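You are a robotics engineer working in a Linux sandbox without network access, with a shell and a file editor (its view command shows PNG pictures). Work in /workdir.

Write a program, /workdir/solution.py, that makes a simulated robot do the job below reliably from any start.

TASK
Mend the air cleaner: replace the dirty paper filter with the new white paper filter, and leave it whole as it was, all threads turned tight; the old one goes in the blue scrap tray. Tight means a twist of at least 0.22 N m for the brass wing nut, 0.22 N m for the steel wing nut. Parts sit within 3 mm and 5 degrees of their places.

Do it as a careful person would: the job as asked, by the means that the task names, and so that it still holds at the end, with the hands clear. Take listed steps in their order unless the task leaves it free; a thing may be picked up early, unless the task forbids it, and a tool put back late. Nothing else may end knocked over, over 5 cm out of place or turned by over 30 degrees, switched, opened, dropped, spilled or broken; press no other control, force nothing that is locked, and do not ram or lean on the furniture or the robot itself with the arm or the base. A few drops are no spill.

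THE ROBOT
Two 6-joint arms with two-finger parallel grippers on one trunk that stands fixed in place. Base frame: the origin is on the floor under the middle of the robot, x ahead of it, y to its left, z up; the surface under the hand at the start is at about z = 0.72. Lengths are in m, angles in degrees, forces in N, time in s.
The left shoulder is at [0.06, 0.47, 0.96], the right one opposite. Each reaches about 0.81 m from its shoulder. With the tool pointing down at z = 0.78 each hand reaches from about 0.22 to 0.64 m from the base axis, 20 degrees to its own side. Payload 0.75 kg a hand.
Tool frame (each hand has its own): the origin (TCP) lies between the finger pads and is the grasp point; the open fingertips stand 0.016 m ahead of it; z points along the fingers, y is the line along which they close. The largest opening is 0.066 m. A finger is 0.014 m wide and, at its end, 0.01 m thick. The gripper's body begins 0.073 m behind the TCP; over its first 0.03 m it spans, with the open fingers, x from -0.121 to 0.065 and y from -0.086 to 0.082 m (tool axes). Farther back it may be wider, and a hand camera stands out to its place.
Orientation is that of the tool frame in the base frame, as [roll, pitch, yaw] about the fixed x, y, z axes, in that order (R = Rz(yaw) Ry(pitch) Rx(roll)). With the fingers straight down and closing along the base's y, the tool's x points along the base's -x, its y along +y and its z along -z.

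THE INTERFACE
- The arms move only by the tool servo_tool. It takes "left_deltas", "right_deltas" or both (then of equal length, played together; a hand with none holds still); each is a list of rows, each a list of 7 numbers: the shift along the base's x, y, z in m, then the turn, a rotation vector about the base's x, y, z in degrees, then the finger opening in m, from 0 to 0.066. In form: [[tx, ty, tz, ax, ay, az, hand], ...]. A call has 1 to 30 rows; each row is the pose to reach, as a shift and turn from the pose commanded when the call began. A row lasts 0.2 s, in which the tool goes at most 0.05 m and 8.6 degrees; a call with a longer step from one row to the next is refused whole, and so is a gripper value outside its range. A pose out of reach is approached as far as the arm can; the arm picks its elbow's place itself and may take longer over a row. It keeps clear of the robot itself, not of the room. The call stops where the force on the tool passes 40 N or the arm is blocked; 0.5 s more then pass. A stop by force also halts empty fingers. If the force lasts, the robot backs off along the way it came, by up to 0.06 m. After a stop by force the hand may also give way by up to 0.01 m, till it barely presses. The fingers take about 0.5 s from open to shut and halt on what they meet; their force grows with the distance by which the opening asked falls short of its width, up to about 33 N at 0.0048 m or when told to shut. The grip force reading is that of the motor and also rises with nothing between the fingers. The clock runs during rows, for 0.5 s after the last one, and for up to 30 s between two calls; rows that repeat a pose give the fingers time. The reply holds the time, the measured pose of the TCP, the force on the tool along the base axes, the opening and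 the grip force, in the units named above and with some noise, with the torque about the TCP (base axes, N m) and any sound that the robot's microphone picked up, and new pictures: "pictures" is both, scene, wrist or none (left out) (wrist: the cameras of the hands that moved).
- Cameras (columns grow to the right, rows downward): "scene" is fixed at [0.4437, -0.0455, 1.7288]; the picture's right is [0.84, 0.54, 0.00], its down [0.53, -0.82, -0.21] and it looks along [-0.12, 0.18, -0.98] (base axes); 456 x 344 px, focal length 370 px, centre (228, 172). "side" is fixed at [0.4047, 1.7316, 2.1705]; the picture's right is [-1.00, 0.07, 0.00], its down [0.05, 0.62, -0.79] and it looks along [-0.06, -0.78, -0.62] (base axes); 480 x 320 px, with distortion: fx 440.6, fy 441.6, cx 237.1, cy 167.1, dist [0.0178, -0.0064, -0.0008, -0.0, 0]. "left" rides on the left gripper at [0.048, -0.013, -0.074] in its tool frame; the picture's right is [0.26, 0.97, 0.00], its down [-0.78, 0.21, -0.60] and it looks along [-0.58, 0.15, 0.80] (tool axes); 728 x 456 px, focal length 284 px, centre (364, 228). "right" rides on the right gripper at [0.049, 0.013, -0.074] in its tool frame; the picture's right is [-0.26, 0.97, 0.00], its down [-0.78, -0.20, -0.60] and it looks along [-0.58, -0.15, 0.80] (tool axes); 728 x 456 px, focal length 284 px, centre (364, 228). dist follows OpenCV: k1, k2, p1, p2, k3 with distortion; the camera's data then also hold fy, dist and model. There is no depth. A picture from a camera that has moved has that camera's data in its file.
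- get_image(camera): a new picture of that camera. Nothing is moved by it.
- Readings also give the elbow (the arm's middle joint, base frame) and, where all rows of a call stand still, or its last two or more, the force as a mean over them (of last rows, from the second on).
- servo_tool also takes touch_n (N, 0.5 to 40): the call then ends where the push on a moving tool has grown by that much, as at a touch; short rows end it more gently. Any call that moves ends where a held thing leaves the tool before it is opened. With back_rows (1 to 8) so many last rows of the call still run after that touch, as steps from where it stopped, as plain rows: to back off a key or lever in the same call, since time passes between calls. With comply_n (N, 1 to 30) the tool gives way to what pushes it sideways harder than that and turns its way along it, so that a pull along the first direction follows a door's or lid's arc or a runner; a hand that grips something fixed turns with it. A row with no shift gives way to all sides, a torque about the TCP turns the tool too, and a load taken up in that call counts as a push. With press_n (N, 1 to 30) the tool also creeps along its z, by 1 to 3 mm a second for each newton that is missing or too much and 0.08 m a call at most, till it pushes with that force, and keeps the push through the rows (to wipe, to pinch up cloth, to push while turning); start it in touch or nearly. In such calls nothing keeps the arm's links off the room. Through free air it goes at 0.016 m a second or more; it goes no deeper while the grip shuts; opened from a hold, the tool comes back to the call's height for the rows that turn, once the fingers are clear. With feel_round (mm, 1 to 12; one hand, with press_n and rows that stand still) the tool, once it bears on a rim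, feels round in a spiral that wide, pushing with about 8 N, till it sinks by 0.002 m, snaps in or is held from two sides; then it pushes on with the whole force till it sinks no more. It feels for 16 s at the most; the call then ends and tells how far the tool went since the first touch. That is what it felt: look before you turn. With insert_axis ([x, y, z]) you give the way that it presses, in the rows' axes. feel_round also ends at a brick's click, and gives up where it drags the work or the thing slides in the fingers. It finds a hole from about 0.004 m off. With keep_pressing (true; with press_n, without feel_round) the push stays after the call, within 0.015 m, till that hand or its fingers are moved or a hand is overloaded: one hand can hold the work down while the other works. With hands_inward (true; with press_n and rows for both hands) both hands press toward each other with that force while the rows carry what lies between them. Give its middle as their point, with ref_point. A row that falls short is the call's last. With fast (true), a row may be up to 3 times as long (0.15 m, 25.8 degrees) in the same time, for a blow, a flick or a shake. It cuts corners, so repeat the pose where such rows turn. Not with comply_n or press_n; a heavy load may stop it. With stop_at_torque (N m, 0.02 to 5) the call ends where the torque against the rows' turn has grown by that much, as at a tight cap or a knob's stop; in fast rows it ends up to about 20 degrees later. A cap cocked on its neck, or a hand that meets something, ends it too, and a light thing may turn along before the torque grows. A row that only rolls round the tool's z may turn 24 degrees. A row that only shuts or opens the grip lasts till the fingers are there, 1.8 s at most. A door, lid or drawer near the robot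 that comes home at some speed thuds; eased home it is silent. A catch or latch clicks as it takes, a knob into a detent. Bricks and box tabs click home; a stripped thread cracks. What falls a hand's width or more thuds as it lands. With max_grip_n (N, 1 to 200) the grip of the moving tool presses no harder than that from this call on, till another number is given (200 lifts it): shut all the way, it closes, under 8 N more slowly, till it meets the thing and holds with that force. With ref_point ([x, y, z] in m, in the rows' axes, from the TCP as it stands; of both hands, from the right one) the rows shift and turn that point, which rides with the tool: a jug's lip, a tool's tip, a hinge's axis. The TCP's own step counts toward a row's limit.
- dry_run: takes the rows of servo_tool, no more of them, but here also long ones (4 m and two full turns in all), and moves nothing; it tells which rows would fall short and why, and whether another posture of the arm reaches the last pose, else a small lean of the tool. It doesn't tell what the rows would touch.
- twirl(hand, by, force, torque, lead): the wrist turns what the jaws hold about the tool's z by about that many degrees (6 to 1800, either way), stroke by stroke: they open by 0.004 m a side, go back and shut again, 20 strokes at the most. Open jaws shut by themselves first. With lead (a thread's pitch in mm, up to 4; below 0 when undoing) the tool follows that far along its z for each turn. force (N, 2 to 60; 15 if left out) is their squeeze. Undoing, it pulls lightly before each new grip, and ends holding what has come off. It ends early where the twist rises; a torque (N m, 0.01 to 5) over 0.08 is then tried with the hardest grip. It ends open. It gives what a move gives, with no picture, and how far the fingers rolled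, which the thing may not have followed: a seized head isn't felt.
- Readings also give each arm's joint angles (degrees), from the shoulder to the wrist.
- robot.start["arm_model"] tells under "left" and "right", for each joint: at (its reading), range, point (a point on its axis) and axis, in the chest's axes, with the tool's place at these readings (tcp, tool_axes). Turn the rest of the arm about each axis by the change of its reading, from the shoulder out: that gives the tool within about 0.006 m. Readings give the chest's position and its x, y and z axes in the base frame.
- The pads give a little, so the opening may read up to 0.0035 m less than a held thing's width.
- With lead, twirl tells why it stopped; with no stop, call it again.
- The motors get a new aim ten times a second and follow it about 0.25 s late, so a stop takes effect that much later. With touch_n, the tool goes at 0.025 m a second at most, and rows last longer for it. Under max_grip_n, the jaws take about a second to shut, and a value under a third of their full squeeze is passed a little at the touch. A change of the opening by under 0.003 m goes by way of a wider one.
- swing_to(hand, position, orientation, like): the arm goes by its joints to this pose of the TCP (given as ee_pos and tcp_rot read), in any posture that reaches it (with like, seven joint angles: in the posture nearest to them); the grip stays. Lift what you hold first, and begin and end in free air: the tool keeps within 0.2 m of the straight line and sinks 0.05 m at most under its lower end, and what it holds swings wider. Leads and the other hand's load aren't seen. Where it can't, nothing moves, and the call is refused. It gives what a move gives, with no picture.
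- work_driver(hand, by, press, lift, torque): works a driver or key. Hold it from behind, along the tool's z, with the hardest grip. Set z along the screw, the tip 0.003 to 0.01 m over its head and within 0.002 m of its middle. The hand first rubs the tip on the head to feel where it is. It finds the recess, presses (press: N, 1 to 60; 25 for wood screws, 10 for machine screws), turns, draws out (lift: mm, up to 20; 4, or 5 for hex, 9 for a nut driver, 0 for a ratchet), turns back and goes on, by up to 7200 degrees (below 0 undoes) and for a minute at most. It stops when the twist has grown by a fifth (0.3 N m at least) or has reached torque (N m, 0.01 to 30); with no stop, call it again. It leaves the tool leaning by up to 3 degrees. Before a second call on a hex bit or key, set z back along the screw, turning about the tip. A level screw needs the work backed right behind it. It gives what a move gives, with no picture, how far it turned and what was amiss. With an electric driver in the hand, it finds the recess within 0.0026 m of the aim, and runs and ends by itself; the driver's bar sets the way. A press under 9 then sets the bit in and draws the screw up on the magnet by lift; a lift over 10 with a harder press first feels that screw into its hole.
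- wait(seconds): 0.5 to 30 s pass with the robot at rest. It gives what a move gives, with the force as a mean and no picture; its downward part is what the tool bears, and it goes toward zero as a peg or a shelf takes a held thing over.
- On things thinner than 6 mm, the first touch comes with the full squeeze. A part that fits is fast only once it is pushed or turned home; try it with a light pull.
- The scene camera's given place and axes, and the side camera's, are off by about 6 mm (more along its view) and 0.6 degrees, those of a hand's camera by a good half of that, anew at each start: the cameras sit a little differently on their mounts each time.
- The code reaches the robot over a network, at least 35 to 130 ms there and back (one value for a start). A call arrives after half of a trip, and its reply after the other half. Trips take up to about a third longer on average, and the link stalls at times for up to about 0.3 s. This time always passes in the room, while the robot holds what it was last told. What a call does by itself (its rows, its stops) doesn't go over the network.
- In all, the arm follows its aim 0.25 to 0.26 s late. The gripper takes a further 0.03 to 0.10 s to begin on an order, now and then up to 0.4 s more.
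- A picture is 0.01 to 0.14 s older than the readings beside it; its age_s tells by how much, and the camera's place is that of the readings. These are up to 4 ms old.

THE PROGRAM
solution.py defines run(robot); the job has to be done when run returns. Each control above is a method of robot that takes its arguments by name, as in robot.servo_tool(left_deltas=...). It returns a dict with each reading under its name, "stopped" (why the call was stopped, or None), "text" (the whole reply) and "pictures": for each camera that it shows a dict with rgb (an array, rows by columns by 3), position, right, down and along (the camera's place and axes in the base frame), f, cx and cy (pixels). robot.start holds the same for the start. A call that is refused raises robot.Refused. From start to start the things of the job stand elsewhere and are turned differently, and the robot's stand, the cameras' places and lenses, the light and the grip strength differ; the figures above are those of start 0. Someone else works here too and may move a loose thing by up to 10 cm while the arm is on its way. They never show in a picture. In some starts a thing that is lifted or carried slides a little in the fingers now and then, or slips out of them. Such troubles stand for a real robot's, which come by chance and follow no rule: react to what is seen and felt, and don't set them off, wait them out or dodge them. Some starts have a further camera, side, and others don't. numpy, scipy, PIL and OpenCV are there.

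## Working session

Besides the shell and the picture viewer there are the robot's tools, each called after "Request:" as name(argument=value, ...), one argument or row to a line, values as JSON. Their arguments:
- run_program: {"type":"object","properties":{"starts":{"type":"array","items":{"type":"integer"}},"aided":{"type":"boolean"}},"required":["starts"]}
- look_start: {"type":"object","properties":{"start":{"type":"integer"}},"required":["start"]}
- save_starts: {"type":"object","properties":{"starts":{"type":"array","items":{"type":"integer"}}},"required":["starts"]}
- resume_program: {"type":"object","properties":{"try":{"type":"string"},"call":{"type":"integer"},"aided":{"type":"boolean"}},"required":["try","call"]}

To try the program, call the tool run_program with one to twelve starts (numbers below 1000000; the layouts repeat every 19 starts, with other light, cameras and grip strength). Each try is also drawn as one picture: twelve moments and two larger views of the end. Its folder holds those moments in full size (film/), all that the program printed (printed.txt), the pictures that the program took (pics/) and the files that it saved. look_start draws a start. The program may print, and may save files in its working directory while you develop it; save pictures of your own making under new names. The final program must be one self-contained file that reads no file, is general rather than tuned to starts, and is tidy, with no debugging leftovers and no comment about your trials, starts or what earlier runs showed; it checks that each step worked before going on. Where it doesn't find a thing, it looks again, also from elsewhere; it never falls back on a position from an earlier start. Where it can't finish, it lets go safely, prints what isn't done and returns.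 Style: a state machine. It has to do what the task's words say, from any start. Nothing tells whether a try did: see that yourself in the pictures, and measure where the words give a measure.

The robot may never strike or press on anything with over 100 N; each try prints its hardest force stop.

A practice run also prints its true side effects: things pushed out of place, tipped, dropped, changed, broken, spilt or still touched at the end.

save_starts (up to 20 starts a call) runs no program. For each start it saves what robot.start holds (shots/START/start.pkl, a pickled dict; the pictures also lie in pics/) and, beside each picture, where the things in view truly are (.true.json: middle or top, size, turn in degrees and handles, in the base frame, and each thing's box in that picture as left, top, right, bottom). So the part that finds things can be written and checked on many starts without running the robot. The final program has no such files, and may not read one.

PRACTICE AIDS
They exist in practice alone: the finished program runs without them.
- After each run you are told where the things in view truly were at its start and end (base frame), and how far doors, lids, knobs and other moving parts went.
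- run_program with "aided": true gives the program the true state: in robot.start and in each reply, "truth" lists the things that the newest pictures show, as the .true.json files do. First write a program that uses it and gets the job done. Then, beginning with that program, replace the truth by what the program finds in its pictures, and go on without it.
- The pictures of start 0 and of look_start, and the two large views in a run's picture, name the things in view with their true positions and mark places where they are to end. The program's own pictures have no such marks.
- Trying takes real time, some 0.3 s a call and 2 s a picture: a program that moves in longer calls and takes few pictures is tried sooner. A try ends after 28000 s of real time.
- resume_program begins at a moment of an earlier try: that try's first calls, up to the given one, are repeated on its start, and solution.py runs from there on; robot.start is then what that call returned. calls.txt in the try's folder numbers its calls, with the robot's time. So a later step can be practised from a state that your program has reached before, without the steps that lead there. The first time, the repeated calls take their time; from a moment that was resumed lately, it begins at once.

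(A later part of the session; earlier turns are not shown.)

```bash
cd /workdir; cat src/d_things.py src/f_arm.py
```

```text
# ---------------------------------------------------------------- the things of the job

BENCH_Z = 0.72
PLATE_TOP = 0.0124
STUD_TOP = 0.181
NECK = 0.03  # the cleaner's radius between its plate and its flange


def glaring(r, g, b):
    return (r > 250) & (g > 240) & (b > 235)


def wooden(r, g, b):
    return (r > 110) & (r > 0.99 * g) & (r < 1.35 * g) & (r > 1.04 * b) & (g > 0.98 * b) & (g < 1.65 * b) | glaring(r, g, b)


def grey(r, g, b):
    return np.maximum(r, b) < 1.35 * np.minimum(g, np.minimum(r, b)) + 8


def dark(r, g, b):
    return grey(r, g, b) & (g < 150)


def blue(r, g, b):
    return (b > 1.25 * r + 8) & (b > 1.1 * g)


def orange(r, g, b):
    return (r > 1.5 * g) & (r > 1.6 * b) & (r > 120)


def rusty(r, g, b):
    return (r > 1.18 * g) & (g < 1.3 * b) & (r < 2 * g)


def yellow(r, g, b):
    return (g > 1.4 * b) & (r < 1.5 * g)


@dataclass(eq=False)
class Thing:
    """What a thing looks like. Its origin is the middle of its underside."""
    name: str
    shape: Shape
    radius: float
    height: float
    rings: list  # the solids that look the same however it is turned
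    paints: list  # (radius, height, colour, least share) of circles of known colour on or round it
    is_round: bool = True

    @property
    def middle(self):
        return UP * self.height / 2

    def painted(self, view, pose, shifts, count=None):
        """For each shift of the pose, whether the (first so many) colours are right, and by how much."""
        shares = np.array([view.share(pose.at(circle(radius, z, 16)[0]), shifts, colour) - least
                           for radius, z, colour, least in self.paints[:count]])
        return shares.min(0) >= 0, shares.mean(0)


@dataclass(eq=False)
class Part(Thing):
    """A loose part of the cleaner. `seat` and `gate` are heights of its origin over the bench."""
    seat: float = 0.0  # where it belongs
    gate: float = 0.0  # where it first fits closely on its way down
    mouth: float = 0.0  # the height on the part of the opening that fits there
    play: float = 0.0  # how far off the middle that opening may be
    pad: float = 0.0  # the height on the part at which the finger pads take it
    width: float = 0.0
    opening: float = 0.066
    squeeze: float = 200.0
    pitch: float = 0.0
    travel: float = 0.0  # the length of thread between resting on the stud and tight


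def oblong(x, y):
    return np.array([[1, 1], [-1, 1], [-1, -1], [1, -1]]) * [x, y]


def wing_nut(radius, height, bore):
    wing = Slab([(0.0074, 0.0026), (0.0148, 0.0052), (0.0187, 0.0121), (0.0167, 0.0174), (0.0094, 0.0168),
                 (0.0055, 0.009)], -0.0018, 0.0018)
    upright = turn([np.pi / 2, 0, 0])
    return Shape(("boss", Tube(radius, 0, height, bore)), ("wings", wing, Pose(rot=upright)),
                 ("wings", wing, Pose(rot=about_z(180) @ upright)))


def paper_filter(name, colour):
    shape = Shape(("sole", Tube(0.029, 0, 0.004, shows="top foot")),
                  ("pleats", Tube(0.0213, 0.004, 0.058, shows="sides")),
                  ("cap", Tube(0.0227, 0.058, 0.06, 0.0046, "top bore")))
    return Part(name, shape, 0.029, 0.06, ["cap"], [(0.014, 0.06, colour, 0.6)],
                seat=0.066, gate=0.124, mouth=0.057, play=0.0024, pad=0.054, width=0.0445, squeeze=16)


BASE = Thing(
    "air cleaner", Shape(("plate", Slab(oblong(0.08, 0.06), 0, PLATE_TOP)),
                         ("flange", Tube(0.0451, 0.062, 0.07, 0.0411, "top bore")),
                         ("floor", Tube(0.0445, 0.062, 0.066, shows="")),
                         ("spigot", Tube(0.011, 0.066, 0.074, shows="top foot")),
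                         ("stud", Tube(0.0039, 0.074, 0.137, shows="sides")),
                         ("stud", Tube(0.0029, 0.137, 0.1798, shows="sides")),
                         ("tip", Tube(0.0019, 0.1798, STUD_TOP, shows="top"))),
    0.046, STUD_TOP, ["flange", "tip"], [(0.043, 0.07, grey, 0.5), (0.115, 0, wooden, 0.3)], is_round=False)
TRAY = Thing(
    "scrap tray", Shape(("walls", Slab(oblong(0.064, 0.054), 0, 0.03))),
    0.075, 0.03, [], [(0.045, 0.02, blue, 0.75), (0.095, 0, wooden, 0.4)], is_round=False)
COVER = Part(
    "cover", Shape(("skirt", Tube(0.0398, 0, 0.08, shows="sides")),
                   ("skirt", Dome((0.0398, 0), (0.0397, 0.08), (0.0365, 0.0873))),
                   ("lid", Tube(0.0365, 0.08, 0.0873, shows="top")),
                   ("knob", Tube(0.0199, 0.0896, 0.1014, shows="top foot sides")),
                   ("hole", Tube(0.01, 0.1, 0.102, 0.0038, "bore"))),
    0.04, 0.102, ["lid", "knob"], [(0.029, 0.088, dark, 0.7)],
    seat=0.066, gate=0.096, mouth=0.085, play=0.0018, pad=0.1, width=0.0394)
SLEEVE = Part(
    "foam sleeve", Shape(("foam", Tube(0.0289, 0, 0.044, 0.0236, "top foot sides bore depth"))),
    0.029, 0.044, ["foam"], [(0.0263, 0.044, yellow, 0.6)],
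    seat=0.07, gate=0.126, play=0.0009, pad=0.036, width=0.057, squeeze=14)
STEEL_NUT = Part(
    "steel wing nut", wing_nut(0.0071, 0.0086, 0.0033), 0.019, 0.018, ["boss"],
    [(0.0052, 0.0086, grey, 0.4), (0.026, 0, wooden, 0.2)], is_round=False,
    seat=0.168, gate=STUD_TOP, play=0.0013, pad=0.0115, width=0.013, opening=0.046, pitch=0.001, travel=0.007)
BRASS_NUT = Part(
    "brass wing nut", wing_nut(0.0079, 0.0092, 0.0043), 0.019, 0.018, ["boss"],
    [(0.0061, 0.0092, yellow, 0.4), (0.026, 0, wooden, 0.2)], is_round=False,
    seat=0.126, gate=STUD_TOP, play=0.0022, pad=0.0115, width=0.0147, opening=0.046, pitch=0.00125, travel=0.0078)
OLD_FILTER = paper_filter("dirty filter", rusty)
NEW_FILTER = paper_filter("new filter", orange)


def best_yaw(view, shape, pose, shifts, parts=None, step=10):
    """The pose, shifted and turned about its own axis, in which a shape lies best on the picture's edges."""
    tries = []
    for yaw in np.arange(-90, 90, step):
        turned = pose @ Pose(rot=about_z(yaw))
        ranked, scores = best_shifts(view, shape, turned, shifts, parts)
        tries.append((scores[0], turned.shifted(ranked[0])))
    return max(tries, key=lambda entry: entry[0])[1]


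def standing_fits(view, thing, guess, reach, sink=0.006):
    """Fits, the likeliest first, of a thing that stands within reach of a guess, its height known to within
    `sink`. In a wide search the colour round it has to be right too."""
    top, colours = UP * thing.height, None if reach > 0.1 else 1
    step = 1.5 * np.linalg.norm(guess.at(top) - view.camera.pos) / view.focal[0]
    shifts = grid(span(reach, step), span(reach, step), [0]) @ guess.rot.T
    shifts = shifts[view.clear(view.project(guess.at(top) + shifts))]
    if len(shifts) == 0:
        return
    right, scores = thing.painted(view, guess, shifts, colours)
    shifts, scores = shifts[right], 0.3 * scores[right]
    if thing.rings and len(shifts):
        points, along = thing.shape.edges(UP, thing.rings)
        points, along = guess.at(points), along @ guess.rot.T
        scores += in_batches(lambda batch: agreement(view, points + batch[:, None], along, 1.5), shifts, 500)
    for _ in range(6):
        if len(shifts) == 0:
            return
        pose = guess.shifted(shifts[np.argmax(scores)])
        others = np.linalg.norm(shifts - shifts[np.argmax(scores)], axis=1) > 0.6 * thing.radius
        shifts, scores = shifts[others], scores[others]
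        near = sight_shifts(view, pose.at(top), (2 if thing.rings else 5) * step, 2 * sink, max(sink, 0.003))
        if thing.is_round:
            pose = pose.shifted(best_shifts(view, thing.shape, pose, near)[0][0])
        else:
            pose = best_yaw(view, thing.shape, pose, near)
        pose, support = fit(view, thing.shape, pose, top, (0.01, 0.01, sink), (1.2, 1.2, 8), reaches=(3, 3, 2, 2))
        yield pose, support * thing.painted(view, pose, NO_SHIFT, colours)[0][0]


def tippings(pose, pivot, tilts):
    """The pose, tipped about a pivot toward all sides by each of some angles."""
    return [pose @ Pose().turned(about_z(yaw) @ about_y(tilt), pivot) for tilt in tilts
            for yaw in np.linspace(0, 360, int(33 * np.sin(np.radians(tilt))) + 1, endpoint=False)]


def tilted_fits(view, part, guesses, shifts):
    """Fits, the likeliest first, of a round part from some poses that are each tried with all the shifts."""
    radius, z, colour, _ = part.paints[0]
    body = part.shape.pieces[0][1]
    skin = np.vstack([circle(radius, z, 12)[0], circle(body.radius, (body.low + body.high) / 2, 24)[0]])
    starts = []
    for guess in guesses:
        showing = guess.at(skin[~part.shape.hides(skin, guess.inverse().at(view.camera.pos))])
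        coloured = shifts[view.shows(showing + shifts[:, None], colour).mean(1) > 0.55]
        if len(coloured):
            ranked, scores = best_shifts(view, part.shape, guess, coloured)
            starts.append((scores[0], guess.shifted(ranked[0])))
    for _, start in sorted(starts, key=lambda entry: -entry[0])[:8]:
        yield fit(view, part.shape, start, part.middle, 0.008, (6, 6, 0), (5, 4, 3, 2, 2))


def loose_fits(view, part, point, reach):
    """Fits of a part that stands, leans or lies within reach of a point on the bench."""
    foot = Pose([*point[:2], BENCH_Z])
    yield from standing_fits(view, part, foot.shifted(UP * PLATE_TOP / 2), reach, 0.008)
    if part.is_round:
        rims = np.vstack([part.shape.edges(UP)[0], circle(part.radius, 0)[0]])
        guesses = [guess.shifted(UP * (BENCH_Z - guess.at(rims)[:, 2].min()))
                   for guess in tippings(foot, part.middle, (15, 30, 45, 60, 76, 93))]
        yield from tilted_fits(view, part, guesses, grid(span(reach, 0.003), span(reach, 0.003), [0]))


def fits_near(view, part, known):
    """Fits of a loose part close to its known pose."""
    if not known.tilted:
        return standing_fits(view, part, Pose(known.pos), 0.025)
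    near = sight_shifts(view, known.at(part.middle), 0.02, 0.012)
    return tilted_fits(view, part, tippings(known, part.middle, (0, 8)), near)


def find_tray(view, guess, reach):
    """Where the tray is within reach of a guess, told from where its blue ends; None if it isn't there."""
    shifts, rim = grid(span(reach, 0.002), span(reach, 0.002), [0]), TRAY.shape.edges(UP)[0]
    inside, outside = (view.share(guess.at(rim * [size, size, 1]), shifts, blue) for size in (0.92, 1.12))
    scores = inside - outside
    return guess.shifted(shifts[scores > scores.max() - 0.03].mean(0)) if scores.max() > 0.8 else None


def locate(view, shape, guess, pivot, across, tilt, parts=None, rings=None):
    """Fits of a shape that is at most `across` m and `tilt` degrees from a guess, the likeliest first. Given rings
    round the pivot, it finds those first and then swings the rest into place."""
    near = sight_shifts(view, guess.at(pivot), across, min(across, 0.03), max(0.002, across / 6))
    for pose in likely_poses(view, shape, guess, near, across / 3, rings or parts):
        if rings:
            pose, _ = fit(view, shape, pose, pivot, 0.01, 0.01, (4, 3), rings)
            pose = best_turn(view, shape, pose, pivot, tilt, parts)
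        yield fit(view, shape, pose, pivot, across / 2, (tilt / 2, tilt / 2, 5), (4, 3, 2, 2), parts, prior=guess)


# ---------------------------------------------------------------- arms

WAIST, SHOULDER, ELBOW, FOREARM, WRIST, ROLL = range(6)
WIDE = 0.066
FINGERS_DOWN = np.diag([-1.0, 1.0, -1.0])
STRETCH = 0.59  # the farthest that a wrist is taken from its shoulder in free moves
USUAL_LAG = np.array([[-0.17, -2.2, -0.9, -0.13, -0.33, -0.25], [0.14, -0.1, 0.0, 0.13, 0.22, 0.22]])
LAG_SPREAD = np.array([0.4, 1.3, 0.8, 0.5, 0.6, 0.5])


class Trouble(Exception):
    """A step did not do what it should."""


class Link:
    """The robot, with its newest readings."""

    def __init__(self, robot):
        self.robot = robot
        self.readings = dict(robot.start)

    def call(self, name, **arguments):
        try:
            reply = getattr(self.robot, name)(**arguments)
        except self.robot.Refused as refusal:
            raise Trouble(f"the robot refused {name}: {refusal}") from refusal
        self.readings.update(reply)
        return reply


class Chain:
    """An arm's six joints. Angles are in degrees, and a rising roll turns a nut tight."""

    def __init__(self, start, side):
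        model = start["arm_model"][side]
        points = np.array([*model["point"], model["tcp"]]) + start["chest position"]
        self.shoulder = points[1]
        self.upper, self.fore, self.hand = np.linalg.norm(points[[3, 5, 7]] - points[[1, 3, 5]], axis=1)
        crank = model["at"][3] - angle_between(points[3] - points[1], points[5] - points[3])
        self.low, self.high = np.array(model["range"])[[0, 1, 3, 4, 5, 6]].T + [0, crank, -crank, 0, 0, 0]

    def forward(self, angles):
        upper = about_z(angles[WAIST]) @ about_y(angles[SHOULDER])
        fore = upper @ about_y(angles[ELBOW])
        hand = fore @ about_z(angles[FOREARM]) @ about_y(angles[WRIST]) @ about_z(angles[ROLL])
        return Pose(self.shoulder + (self.upper * upper + self.fore * fore + self.hand * hand)[:, 2], hand)

    def inverse(self, pose):
        wrist = self.wrist(pose)
        elbow = np.arccos(np.clip((wrist @ wrist - self.upper ** 2 - self.fore ** 2) / (2 * self.upper * self.fore),
                                  -1, 1))
        shoulder = angle_between(wrist, UP) - bearing([self.upper + self.fore * np.cos(elbow),
                                                       self.fore * np.sin(elbow)])
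        hand = (about_z(bearing(wrist)) @ about_y(shoulder + np.degrees(elbow))).T @ pose.rot
        return np.array([bearing(wrist), shoulder, np.degrees(elbow), bearing(hand[:, 2]),
                         angle_between(hand[:, 2], UP), bearing([-hand[2, 0], hand[2, 1]])])

    def wrist(self, pose):
        return pose.pos - self.hand * pose.axis - self.shoulder

    def azimuth(self, point):
        return bearing(point - self.shoulder)

    def reaches(self, pose, stretch=STRETCH):
        if not 0.2 < np.linalg.norm(self.wrist(pose)) <= stretch:
            return False
        angles = self.inverse(pose)
        return bool(np.all((angles > self.low + 4) & (angles < self.high - 4)))

    def eased(self, pose, stretch=STRETCH):
        """The pose, leant just enough to bring the wrist within reach."""
        hinge = np.radians(unit(np.cross(pose.axis, pose.pos - self.shoulder)))
        for lean in np.arange(0, 60, 0.5):
            leant = Pose(pose.pos, turn(hinge * lean) @ pose.rot)
            if np.linalg.norm(self.wrist(leant)) <= stretch:
                return leant
        return pose


class Arm:
    """One arm. Each joint trails its command by an amount that depends on the way it is going: `lag` holds that
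    for both ways and is learnt from the readings. `sag` is the hand's tilt that the readings don't show.
    After a call that ended early the arm is `adrift`: its command is known only roughly."""

    def __init__(self, link, side):
        self.link, self.side = link, side
        self.chain = Chain(link.robot.start, side)
        self.lag = USUAL_LAG.copy()
        self.way = np.ones(6, int)
        self.sag = np.zeros(3)
        self.command = self.meant = self.angles
        self.opening = WIDE
        self.adrift = True

    def read(self, name):
        return self.link.readings[f"{self.side}_{name}"]

    @property
    def angles(self):
        rot = Rotation.from_euler("xyz", self.read("tcp_rot"), degrees=True).as_matrix()
        return self.chain.inverse(Pose(self.read("ee_pos"), rot))

    @property
    def pose(self):
        return self.pose_at(self.angles)

    @property
    def twist(self):
        """The torque with which the hand turns clockwise."""
        return float(-self.pose.axis @ self.read("moment"))

    def sagged(self, pose, share=1.0):
        return Pose(pose.pos, turn(about_z(self.chain.azimuth(pose.pos)) @ self.sag * share) @ pose.rot)

    def pose_at(self, angles):
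        return self.sagged(self.chain.forward(angles))

    def level(self, seen_up):
        """Learns the sag from the direction in which an upright thing seems to stand."""
        self.sag = self.sag + about_z(-self.chain.azimuth(self.pose.pos)) @ turn_vector(tilt_onto(seen_up, UP))

    def send(self, rows, **options):
        """Plays rows. Returns whether a stop on torque ended them; any other early end is trouble."""
        reply = self.link.call("servo_tool", **{f"{self.side}_deltas": np.array(rows, float).tolist()},
                               pictures="none", **options)
        if reply["stopped"] or "as far as the arm can" in reply["text"]:
            self.meant, self.adrift = self.angles, True
            if "torque grew" not in str(reply["stopped"]):
                self.command = self.meant
                raise Trouble(f"the {self.side} arm stopped: {reply['stopped'] or 'out of reach'}")
            self.command = np.r_[self.command[:ROLL], self.meant[ROLL]]
        return bool(reply["stopped"])

    def play(self, commands, hold=1):
        commands = list(commands) + [commands[-1]] * hold
        for batch in np.array_split(commands, (len(commands) + 20) // 21):
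            first = self.chain.forward(self.command)
            aims = [self.chain.forward(command) for command in batch]
            self.send([[*(aim.pos - first.pos), *np.degrees(turn_vector(aim.rot @ first.rot.T)), self.opening]
                       for aim in aims])
            self.command = batch[-1]

    def follow(self, path, learn=True):
        """Takes the joints along a list of angles."""
        commands, asked = [self.command], np.zeros(6, bool)
        for angles in path:
            going = np.abs(angles - self.meant) > 0.02
            self.way = np.where(going, angles > self.meant, self.way).astype(int)
            self.meant = np.where(going, angles, self.meant)
            asked |= going
            commands += self.rows_between(commands[-1], np.where(going, angles + self.lag[self.way, range(6)],
                                                                 commands[-1]))
        self.play(commands[1:])
        if learn:
            self.lag[self.way, range(6)] += 0.3 * asked * (not self.adrift) * np.clip(self.meant - self.angles, -1, 1)
            self.lag = np.sort(np.clip(self.lag, USUAL_LAG - LAG_SPREAD, USUAL_LAG + LAG_SPREAD), axis=0)
            self.meant = self.angles

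    def rows_between(self, a, b):
        start, end = self.chain.forward(a), self.chain.forward(b)
        count = int(max(np.linalg.norm(end.pos - start.pos) / 0.047,
                        np.degrees(np.linalg.norm(turn_vector(end.rot @ start.rot.T))) / 8.3)) + 1
        return list(np.linspace(a, b, count + 1)[1:])

    def move(self, *goals, step=0.03, learn=True):
        """Takes the tool along straight lines through the goals."""
        path = [self.meant]
        for goal in goals:
            goal = self.chain.eased(self.sagged(goal, -1), 0.601)
            start, first, last = self.chain.forward(path[-1]), path[-1], self.chain.inverse(goal)
            if not self.chain.reaches(goal, 0.602):
                raise Trouble(f"the {self.side} arm cannot reach {np.round(goal.pos, 3)}")
            swing = turn_vector(tilt_onto(start.axis, goal.axis))
            count = int(max(np.linalg.norm(goal.pos - start.pos) / step,
                            np.degrees(np.linalg.norm(swing)) / 5, abs(last[ROLL] - first[ROLL]) / 6.5)) + 1
            for share in np.linspace(0, 1, count + 1)[1:]:
                angles = self.chain.inverse(Pose(start.pos + (goal.pos - start.pos) * share,
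                                                 turn(swing * share) @ start.rot))
                angles[ROLL] = first[ROLL] + (last[ROLL] - first[ROLL]) * share
                path.append(angles)
        self.follow(path[1:], learn)

    def swing(self, goal):
        """Goes to a pose in free air, after which the command is known exactly."""
        self.link.call("swing_to", hand=self.side, position=goal.pos.tolist(), like=list(self.read("joint angles")),
                       orientation=Rotation.from_matrix(goal.rot).as_euler("xyz", degrees=True).tolist())
        self.command, self.meant, self.adrift = self.chain.inverse(goal), self.angles, False

    def steps_to(self, point, target):
        """The turns of shoulder, forearm and wrist that bring a point of the tool onto a target close by,
        and how far each of them moves it."""
        angles = self.angles
        here = self.pose_at(angles).at(point)
        joints = np.eye(6)[[SHOULDER, FOREARM, WRIST]]
        motions = np.array([self.pose_at(angles + 0.1 * joint).at(point) - here for joint in joints]) / 0.1
        steps = np.linalg.solve(motions.T, target - here)
        return joints * steps[:, None], np.abs(steps) * np.linalg.norm(motions, axis=1)

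    def trim(self, point, target, across, along=np.inf):
        """Brings a point of the tool onto a target; without `along`, onto the shoulder's arc through it."""
        for _ in range(10):
            steps, sizes = self.steps_to(point, target)
            wrong = sizes > [along, across, across]
            if not wrong.any():
                return
            self.meant = self.angles
            self.follow([self.meant + np.clip(wrong @ steps, -2, 2)])

    def dip(self, point, rise):
        """Raises or lowers a point of the tool a little by the shoulder alone, which cannot stray sideways."""
        self.meant = self.angles
        step = self.steps_to(point, self.pose.at(point) + UP * rise)[0][0]
        self.follow([self.meant + step * share for share in (0.33, 0.67, 1)], learn=False)

    def slide(self, goal, step, push=8.0):
        """Goes straight to a pose above or below, step by step. Returns False if the tool meets something on the way.
        The push at which it gives up includes the joints' friction, which is higher on the way up."""
        start = self.pose_at(self.meant).pos
        way = unit(goal.pos - start)
        push += 7 * (way[2] > 0)
        for pos in np.linspace(start, goal.pos, int(np.linalg.norm(goal.pos - start) / step) + 2)[1:]:
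            before = self.pose.pos
            self.move(Pose(pos, goal.rot), learn=False)
            force, slowed = -way[2] * self.read("contact_force")[2], (self.pose.pos - before) @ way < 0.5 * step
            if force > (push if slowed else push + 5) or (pos - self.pose.pos) @ way > 0.02:
                return False
        return True

    def relax(self):
        """Stops pushing, wherever the tool is."""
        self.meant = self.angles
        self.play(self.rows_between(self.command, self.meant + self.lag.mean(0)), hold=0)

    def grip(self, opening, force=200.0):
        self.opening = opening
        self.send([[0, 0, 0, 0, 0, 0, opening]] * 2, max_grip_n=force)
        return self.read("width")

    def spin(self, rows, shift=np.zeros(3), **options):
        """Plays rows of (roll, share of the shift, opening). Returns whether a stop on torque ended them."""
        aim = self.chain.forward(self.command)
        roll, share, self.opening = rows[-1]
        if self.send([[*(shift * share), *(aim.axis * roll), opening] for roll, share, opening in rows], **options):
            return True
        self.command = self.chain.inverse(aim.shifted(shift * share)) + np.eye(6)[ROLL] * roll
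        self.meant = self.angles
        return False
```

```bash
cd /workdir; cat src/g_eye.py src/h_world.py src/i_plan.py
```

```text
PAD = np.array([0, 0, 0.008])  # where the finger pads bear, in the tool's frame


def grasp_pose(point, heading, lean, spin=0.0, axis=UP):
    """The tool with its pads at a point of a part whose axis is given. For an upright part the camera looks toward
    the heading, and a positive lean brings the camera over the point."""
    rot = tilt_onto(UP, axis) @ about_z(heading) @ about_y(lean) @ about_z(spin) @ FINGERS_DOWN
    return Pose(point - rot @ PAD, rot)


@cache
def hand_outline(opening, snug=False):
    """Points on the outside of a hand, in the tool's frame. Its body is a cross; unless the outline is to be snug,
    the corners are filled in."""
    fingers = [(x * side, (opening / 2 + out) * flank, z)
               for x, out, z in ((0.007, 0, 0.016), (0.007, 0.01, 0.016), (0.011, 0, -0.002), (0.015, 0.02, -0.02),
                                 (0.025, 0.004, -0.03), (0.025, 0.037, -0.032), (0.025, 0.06, -0.05))
               for side in (-1, 1) for flank in (-1, 1)]
    body = grid([-0.121, -0.1, -0.08, -0.06, -0.04, -0.02, 0, 0.02, 0.04, 0.065], np.linspace(-0.086, 0.086, 9), [-0.068])
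    if snug:
        body = body[np.abs(body[:, :2]).min(1) < 0.045]
    return np.vstack([fingers, body, *(circle(0.055, z, 12)[0] for z in (-0.11, -0.16, -0.21))])


class Hand(Arm):
    """An arm with its camera, whose place on the hand is measured from where the fingers show,
    and with the part that it holds."""

    def __init__(self, link, side):
        super().__init__(link, side)
        self.outward = 1 if side == "left" else -1
        self.mount = self.pose.inverse() @ View(link.robot.start["pictures"][side]).camera
        self.calibrated = self.levelled = self.resting = False
        self.part = self.hold = None

    def look(self):
        view = View(self.link.call("get_image", camera=self.side)["pictures"][self.side])
        view.camera = self.pose @ self.mount
        if not self.calibrated and self.part is None:
            fingers = find_fingers(view, self.pose, self.read("width"))
            if fingers is not None:
                self.mount, self.calibrated = fingers.inverse() @ view.camera, True
                view.camera = self.pose @ self.mount
        view.blind = finger_mask(view, self.pose, self.read("width"))
        return view

    @property
    def held(self):
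        return self.pose @ self.hold

    def grips(self, part):
        return -0.004 < self.read("width") - part.width < 0.005

    @property
    def has_part(self):
        """Whether the fingers still hold their part; a nut that has slid down is held by its wings."""
        return self.part is not None and (self.grips(self.part) or self.part.pitch and 0.0018 < self.read("width") < 0.0042)

    def carrying(self, point, rot):
        """The tool's pose, turned nearly as given, in which the held part stands upright on a point."""
        rot = tilt_onto(rot @ self.hold.axis, UP) @ rot
        return Pose(point - rot @ self.hold.pos, rot)

    def play(self, commands, hold=1):
        super().play(commands, hold)
        if self.part and self.opening == 0 and not self.has_part:
            raise Trouble(f"the {self.part.name} has slipped out of the fingers")

    def hold_fits(self, view):
        """Fits of the held part: first as it was held, then as it may have slid and swung between the pads.
        A swing has to fit clearly better to count."""
        part, pivot = self.part, UP * self.part.pad
        for across, swing in [(0.004, 0)] + [(0.012, swing) for swing in (0, -5, 5, -11, 11, -19, 19)]:
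            guess = self.held.turned(turn(self.pose.rot[:, 1] * np.radians(swing)), self.pose.at(PAD))
            if not part.is_round:
                near = sight_shifts(view, guess.at(pivot), across / 2, across / 2, 0.002)
                guess = best_yaw(view, part.shape, guess, near)
            for pose, support in locate(view, part.shape, guess, pivot, across, 3 if part.is_round else 1.5):
                yield pose, support - 0.1 * bool(swing)

    def see_hold(self, view):
        """Measures how the part lies in the fingers."""
        pose, support = best_of(self.hold_fits(view), 0.84)
        if not self.has_part or support < 0.45:
            raise Trouble(f"the {self.part.name} is not in the fingers as it should be")
        self.hold = self.pose.inverse() @ pose

    def raised(self, pose, height):
        return self.chain.eased(pose.shifted(UP * max(height - pose.pos[2], 0)))

    def go(self, goal):
        """Goes to a pose by way of a height at which the hand and its load clear everything. Between two postures
        that differ much it hangs the hand straight down, which keeps the wrist from flipping."""
        droop = max(-(hand_outline(WIDE) @ pose.rot[2]).min() for pose in (self.pose, goal))
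        height = BENCH_Z + STUD_TOP + 0.025 + max(np.linalg.norm(self.hold.pos) if self.part else 0.03, droop)
        self.resting = False
        if self.adrift:
            self.move(self.raised(self.pose, height), learn=False)
            self.swing(self.chain.forward(self.command))
        swing = angle_between(self.pose.axis, goal.axis)
        if np.linalg.norm((goal.pos - self.pose.pos)[:2]) < 0.025 and swing < 45:
            return self.move(goal)
        way = [self.pose] if self.pose.pos[2] < height - 0.005 else []
        if swing > 60:
            way.append(grasp_pose((self.pose.pos + goal.pos) / 2, self.chain.azimuth(goal.pos), 0))
        if goal.pos[2] < height - 0.005:
            way.append(goal)
        return self.move(*(self.raised(pose, height) for pose in way), goal)

    def rest(self):
        if not self.resting:
            if self.pose.pos[2] < 1.0:
                self.move(self.raised(self.pose, 1.02))
            self.swing(Pose([0.28, 0.55 * self.outward, 1.05], FINGERS_DOWN))
            self.resting = True


# ---------------------------------------------------------------- the cleaner and the bench

TAKING_ORDER = (STEEL_NUT, COVER, SLEEVE, BRASS_NUT, OLD_FILTER)
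FITTING_ORDER = (NEW_FILTER, BRASS_NUT, SLEEVE, COVER, STEEL_NUT)


class Cleaner:
    """Where the cleaner stands, and the poses of the parts on it in its own frame."""

    def __init__(self):
        self.pose = None
        self.parts = {part: Pose(UP * part.seat) for part in reversed(TAKING_ORDER)}

    @property
    def showing(self):
        return [part for part in self.parts if COVER not in self.parts or part in (COVER, STEEL_NUT)]

    def shape(self, parts):
        return sum((part.shape.placed(self.parts[part]) for part in parts), Shape())

    @property
    def thing(self):
        """The cleaner as it looks now."""
        top = next((part for part in (COVER, OLD_FILTER, NEW_FILTER) if part in self.parts), None)
        if top is None:
            return BASE
        paints = [(radius, z + top.seat, *rest) for radius, z, *rest in top.paints] + BASE.paints[1:]
        return Thing(BASE.name, BASE.shape + self.shape(self.showing), BASE.radius, top.seat + top.height,
                     top.rings, paints, is_round=False)

    @property
    def posts(self):
        """The room that the cleaner takes, as upright cylinders: (middle, radius, low, high)."""
        sizes = [(NECK, 0, 0.062), (BASE.radius, 0.062, 0.07), (0.012, 0.07, STUD_TOP)]
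        sizes += [(part.radius, pose.pos[2], pose.pos[2] + part.height) for part, pose in self.parts.items()]
        return [(self.pose.pos, *size) for size in sizes]

    def place_of(self, part):
        return self.pose @ self.parts[part]

    def seats(self, part):
        pos = self.parts[part].pos
        return np.linalg.norm(pos[:2]) < 0.0026 and abs(pos[2] - part.seat) < 0.002 and not self.parts[part].tilted

    def find(self, view, across, tilt, least):
        """The cleaner's pose in a hand camera's picture, or None if it has less than the least support."""
        thing = self.thing
        firm, top = set(thing.shape.names) - {"wings", "foam"}, UP * thing.height
        for rings in (None, thing.rings) if tilt < 3 else (thing.rings,):
            pose, support = best_of(locate(view, thing.shape, self.pose, top, across, max(tilt, 3 * bool(rings)),
                                           firm, rings), 0.8)
            if support > least:
                view = view.behind(self.shape(self.showing), pose)
                kept, turned = (fit(view, BASE.shape, start, top, 0.0006, (0.3, 0.3, 1), (2, 2))
                                for start in (pose, best_yaw(view, BASE.shape, pose, NO_SHIFT, ["plate"], 3)))
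                return turned[0] if turned[1] > kept[1] + 0.1 else kept[0]
        return None

    def inspect(self, hand, across=0.015):
        """Measures the cleaner, its parts and the held part in a new picture. Returns the picture if it shows
        the cleaner."""
        view = hand.look()
        if hand.part:
            hand.see_hold(view.behind(self.thing.shape, self.pose))
            view = view.behind(hand.part.shape, hand.held)
        pose = self.find(view, *((across, 1.5) if hand.levelled else (0.055, 7)), 0.8 if hand.part is COVER else 0.6)
        if pose is None:
            return None
        for part in self.showing:
            if self.parts[part].tilted:
                self.see_crooked(view, pose, part, self.parts[part], (0, 5), span(0.005, 0.0015), span(0.004, 0.004))
            else:
                self.see_part(view, pose, part, self.parts[part].pos[2] + span(0.003, 0.001))
        seen = hand.pose.inverse() @ pose
        hand.level(pose.axis)
        self.pose, hand.levelled, view.camera = hand.pose @ seen, True, hand.pose @ hand.mount
        return view

    def beside(self, view, base, part):
        """The view, screened by all of the cleaner but one part."""
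        return view.behind(BASE.shape + self.shape([other for other in self.showing if other is not part]), base)

    def see_part(self, view, base, part, heights, least=0.58):
        """Measures a part that is upright on the stud, near one of some heights. Returns whether it is there."""
        view = self.beside(view, base, part)
        guess, pivot, slack = base @ Pose(UP * np.mean(heights)), UP * part.pad, 0.003 if part.is_round else 0.0005
        shifts = grid(span(slack, 0.0006), span(slack, 0.0006), heights - np.mean(heights)) @ base.rot.T
        if part.is_round:
            starts = likely_poses(view, part.shape, guess, shifts, 0.0012, count=5)
        else:
            starts = [best_yaw(view, part.shape, guess, shifts, step=6)]
        pose, support = best_of(fit(view, part.shape, start, pivot, (0.001, 0.001, 0.002), (0.3, 0.3, 5), (3, 2, 2))
                                for start in starts)
        seen = support > least and part.painted(view, pose, NO_SHIFT, 1)[0][0]
        if seen:
            self.parts[part] = base.inverse() @ pose
        return seen

    def see_crooked(self, view, base, part, guess, tilts, across, rises):
        """Measures a round part that may hang askew on the stud. Returns whether it is there."""
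        guesses = tippings(base @ guess, part.middle, tilts)
        pose = found(tilted_fits(self.beside(view, base, part), part, guesses, grid(across, across, rises)), 0.7, 0.88)
        seen = pose is not None and pose.tilted
        if seen:
            self.parts[part] = base.inverse() @ pose
        return seen

    def bears(self, hand, part):
        """Looks whether a part is on the stud, and how."""
        self.parts[part] = Pose(UP * part.seat)
        view, heights = self.inspect(hand) or hand.look(), np.arange(part.seat, STUD_TOP, 0.0012)
        if not (part.is_round and (self.see_part(view, self.pose, part, heights, 0.8) or
                                   self.see_crooked(view, self.pose, part, Pose(), (0, 10, 20, 30),
                                                    span(0.022, 0.002), heights[::6])) or
                self.see_part(view, self.pose, part, heights)):
            del self.parts[part]
        return part in self.parts


class Bench:
    """A map of the bench: where it is bare, how high the rest may be, and which parts stand on it."""

    CELL = 0.005
    XS, YS = np.arange(0.1, 0.85, CELL), np.arange(-0.8, 0.8, CELL)

    def __init__(self):
        self.cells = grid(self.XS, self.YS, [BENCH_Z]).reshape(len(self.XS), len(self.YS), 3)
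        self.bare = self.blue = self.heights = self.room = None
        self.standing = {}

    def draw(self, views, cleaner):
        """Makes the map from pictures."""
        bare, glare, other, self.blue = np.zeros((4, *self.cells.shape[:2]), bool)
        beside = np.abs(self.distance_to(cleaner.pos) - 0.14) < 0.03
        for view in views:
            pixels = view.project(self.cells)
            r, g, b = np.moveaxis(view.sample(pixels), -1, 0)
            seen = view.clear(pixels) & (unit(view.camera.pos - self.cells)[..., 2] > 0.55)
            wood = seen & wooden(r, g, b)
            if (known := wood & (beside | bare)).any():
                wood &= g > 0.75 * np.percentile(g[known], 60)
                bare |= wood & ~glaring(r, g, b)
                glare |= wood
                other |= seen & ~wood
            self.blue |= seen & blue(r, g, b)
        patches = cv2.connectedComponents(cv2.medianBlur((bare | glare & ~other).astype(np.uint8), 3))[1]
        self.bare = patches == np.argmax(np.bincount(patches.ravel(), minlength=2)[1:]) + 1
        self.reckon_heights(cleaner)
        self.room = cv2.distanceTransform(self.bare.astype(np.uint8), cv2.DIST_L2, 5) * self.CELL

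    def reckon_heights(self, cleaner):
        taken = (np.cumsum(self.bare, axis=0) > 0) & ~self.bare & (self.distance_to(cleaner.pos) > 0.11)
        for part, pose in self.standing.items():
            taken &= self.distance_to(pose.at(part.middle)) > part.radius + 0.03
        bulky = cv2.morphologyEx((taken & ~self.blue & (self.distance_to(cleaner.pos) > 0.16)).astype(np.uint8),
                                 cv2.MORPH_OPEN, np.ones((17, 17), np.uint8))
        plate = np.all(np.abs(cleaner.inverse().at(self.cells)[..., :2]) < [0.075, 0.055], axis=2)
        heights = np.select([bulky > 0, self.blue, taken, plate], [0.25, 0.038, 0.055, PLATE_TOP - 0.005], -0.005)
        self.heights = cv2.dilate(heights.astype(np.float32), cv2.getStructuringElement(cv2.MORPH_ELLIPSE, (5, 5)))

    def changes(self, before, after, cleaner):
        """The places, away from the cleaner and the known parts, at which two pictures of a fixed camera differ,
        the nearest to the cleaner first."""
        pixels = after.project(self.cells)
        change = np.log((after.sample(pixels) + 20) / (after.sample(pixels, before.soft) + 20))
        differs = (np.abs(change - np.median(change, axis=(0, 1))).max(2) > 0.15) & after.clear(pixels)
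        differs &= self.distance_to(cleaner) > 0.075
        for part, pose in self.standing.items():
            differs &= self.distance_to(pose.at(part.middle)) > part.radius + 0.3 * part.height + 0.01
        count, patches = cv2.connectedComponents(differs.astype(np.uint8))
        places = [self.cells[patches == patch].mean(0) for patch in range(1, count) if (patches == patch).sum() > 3]
        return sorted(places, key=lambda place: np.linalg.norm(place - cleaner))

    def shun(self, spot):
        self.room = np.minimum(self.room, self.distance_to(spot) - 0.02)

    def distance_to(self, point):
        return np.linalg.norm(self.cells[..., :2] - point[:2], axis=-1)

    def admits(self, hand, tool, part, posts=(), margin=0.02):
        """Whether a hand, open for a part, is clear of the robot's deck, the things on the bench and some further
        posts (middle, radius, low, high), even if it is tilted by a few degrees more than it reads."""
        points = tool.at(hand_outline(part.opening, margin < 0.02))
        wrist = hand.chain.wrist(tool) + hand.chain.shoulder
        if np.any((points[:, 0] < 0.15) & (points[:, 2] < 0.915)) or (wrist[0] < 0.275 and wrist[2] < 0.98):
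            return False
        heights = points[:, 2] - BENCH_Z - 0.06 * np.linalg.norm((points - tool.pos)[:, :2], axis=1)
        rows, cols = np.round((points[:, :2] - [self.XS[0], self.YS[0]]) / self.CELL).astype(int).T
        if np.any(heights < self.heights[rows.clip(0, len(self.XS) - 1), cols.clip(0, len(self.YS) - 1)]):
            return False
        others = [(pose.at(other.middle), other.radius + 0.025 * pose.tilted, 0, other.height)
                  for other, pose in self.standing.items() if other is not part]
        return not any(np.any((np.linalg.norm(points[:, :2] - middle[:2], axis=1) < radius + margin) &
                              (heights > low - 0.015) & (heights < high + 0.008))
                       for middle, radius, low, high in [*others, *posts])

    def spots(self, part, cleaner, kept_free):
        """Bare places for a part, best first: near the cleaner, with room round them, and out of the way of
        the points that are kept free."""
        room = self.room.copy()
        for other, pose in self.standing.items():
            if other is not part:
                room = np.minimum(room, self.distance_to(pose.at(other.middle)) - other.radius - 0.02)
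        for point in kept_free[kept_free[:, 2] < BENCH_Z + part.height + 0.01]:
            room = np.minimum(room, self.distance_to(point))
        spare = (room - part.radius)[::3, ::3]
        cost = self.distance_to(cleaner.pos)[::3, ::3] - 4 * np.minimum(spare, 0.05)
        good = spare > 0.014
        return self.cells[::3, ::3][good][np.argsort(cost[good])]


# ---------------------------------------------------------------- choosing a hand and its postures

STEEP = 40  # the greatest lean in which a part is taken to the cleaner or the tray


@dataclass
class Stop:
    """A place at which a hand takes or leaves a part: a spot on the bench, or the cleaner. The hand comes
    from above, or along its fingers if it is `slanting`."""
    heading: float
    spot: np.ndarray = None
    slanting: bool = False


@dataclass
class Plan:
    """How one hand carries a part from one stop to another. The lean is that against the part's axis."""
    hand: Hand
    lean: float
    take: Stop
    leave: Stop


class Planner:
    """Finds hands, leans, headings and spots that are within reach and clear of everything."""

    def __init__(self, hands, cleaner, bench):
        self.hands, self.cleaner, self.bench = hands, cleaner, bench

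    def at_cleaner(self, part):
        """The hands and leans in which a part can be held from its seat to above the stud, best first,
        each with its stop."""
        if part.pitch:
            postures, stretch = [(-lean, 0) for lean in (0, 2, 4, 6, 8, 10)], 0.595
        else:
            postures = [(lean, 180 + twist) for lean in (20, 28, 35, 40) for twist in (-25, 25, -45, 45, -65, 65)]
            postures, stretch = postures + [(0, twist) for twist in (0, -30, 30, -60, 60, -90, 90)], STRETCH
        foot, stops = self.cleaner.pose.pos, {}
        places = [Pose(foot + UP * z) for z in (part.seat, STUD_TOP + (0.004 if part.pitch else 0.012))]
        if crooked := part in self.cleaner.parts and self.cleaner.parts[part].tilted:
            places.append(self.cleaner.place_of(part))
        for lean, twist in postures:
            for hand in sorted(self.hands, key=lambda hand: np.linalg.norm(foot - hand.chain.shoulder)):
                heading = hand.chain.azimuth(foot) + twist
                tools = [grasp_pose(place.at(UP * part.pad), heading, lean, axis=place.axis) for place in places]
                if all(hand.chain.reaches(tool, stretch) and (part.pitch or self.bench.admits(hand, tool, part))
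                       for tool in tools):
                    stops.setdefault((hand, lean), Stop(heading, slanting=crooked))
        return stops

    def suits(self, hand, tool, part, slanting, margin):
        """Whether a hand can come down to a pose on the bench, touching nothing and with its wrist well bent."""
        chain, way = hand.chain, -tool.axis if slanting else UP
        near = [tool.shifted(way * gap) for gap in (-0.01, 0.06)]
        posts = self.cleaner.posts if slanting else [(self.cleaner.pose.pos, BASE.radius, 0, STUD_TOP)]
        if not (all(chain.reaches(pose, 0.6 - margin) for pose in near) and
                all(self.bench.admits(hand, tool.shifted(way * gap), part, posts, margin) for gap in (0, 0.04))):
            return False
        angles = np.array([chain.inverse(pose) for pose in near + [hand.raised(near[1], z) for z in (0.92, 1.02)]])
        return angles[:, WRIST].min() > 15 and np.abs(angles[:, [FOREARM, ROLL]]).max() < 166

    def at_bench(self, hand, lean, part, spots):
        """The first of some spots at which a hand can stand a part up."""
        near = np.linalg.norm((spots - hand.chain.shoulder)[:, :2], axis=1) < 0.58 + abs(lean) / 300
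        for spot in spots[near][:120]:
            for heading in self.headings(hand, lean, spot):
                if self.suits(hand, grasp_pose(spot + UP * part.pad, heading, lean), part, False, 0.02):
                    return Stop(heading, spot)
        return None

    @staticmethod
    def headings(hand, lean, spot):
        """Headings all round, the handiest first."""
        return hand.chain.azimuth(spot) + (155 if lean > 0 else 0) + np.array(sorted(np.arange(-180, 180, 15), key=abs))

    def at_loose(self, hand, lean, part, margin, slanting):
        """The stop at which a hand can take a loose part: with the fingers closing nearly level, and across
        a nut's wings."""
        pose = self.bench.standing[part]
        axis, spot = pose.axis if pose.tilted else UP, np.array([*pose.pos[:2], max(pose.pos[2] + 0.003, BENCH_Z)])
        headings = self.headings(hand, lean, spot)
        if not part.is_round:
            ends = sorted((pose.yaw, pose.yaw + 180), key=lambda end: abs(wrap(end - headings[0])))
            headings = [end + twist for twist in sorted(span(48 if slanting else 16, 8), key=abs) for end in ends]
        tools = {heading: grasp_pose(spot + axis * part.pad, heading, lean, axis=axis) for heading in headings}
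        for heading in sorted(tools, key=lambda heading: round(abs(tools[heading].rot[2, 1]), 1)):
            if abs(tools[heading].rot[2, 1]) < 0.5 and self.suits(hand, tools[heading], part, slanting, margin):
                return Stop(heading, spot, slanting)
        return None

    def takes(self, part):
        """The hands and leans in which a part can be taken from where it is, best first, each with its stop."""
        if part in self.cleaner.parts:
            return self.at_cleaner(part)
        usual = [*self.at_cleaner(part), *((hand, lean) for lean in (20, 0, 30, -20, -35) for hand in self.hands)]
        steep = [(hand, lean) for lean in (35, 25, -45, 40, -52, 50, -60, 60, -70, 70, -77) for hand in self.hands]
        stops = {}
        for slanting in (True,) if self.bench.standing[part].tilted else (False, True):
            for margin in (0.02, 0.008):
                for posture in usual + steep * slanting:
                    if posture not in stops and (stop := self.at_loose(*posture, part, margin, slanting)):
                        stops[posture] = stop
            if stops:
                break
        return stops

    def to_cleaner(self, part):
        leaves = self.at_cleaner(part)
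        return next((Plan(*posture, take, leaves[posture]) for posture, take in self.takes(part).items()
                     if posture in leaves), None)

    def to_bench(self, part, spots, steepest=STEEP):
        return next((Plan(hand, lean, take, leave) for (hand, lean), take in self.takes(part).items()
                     if abs(lean) <= steepest and (leave := self.at_bench(hand, lean, part, spots))), None)

    def to_takers(self, part, spots, takers):
        """A way to one of the spots at which one of some hands, each with its lean, can take a part on."""
        good = [any(self.at_bench(*posture, part, spot[None]) for posture in takers) for spot in spots[:100]]
        return self.to_bench(part, spots[:100][good], 90)
```

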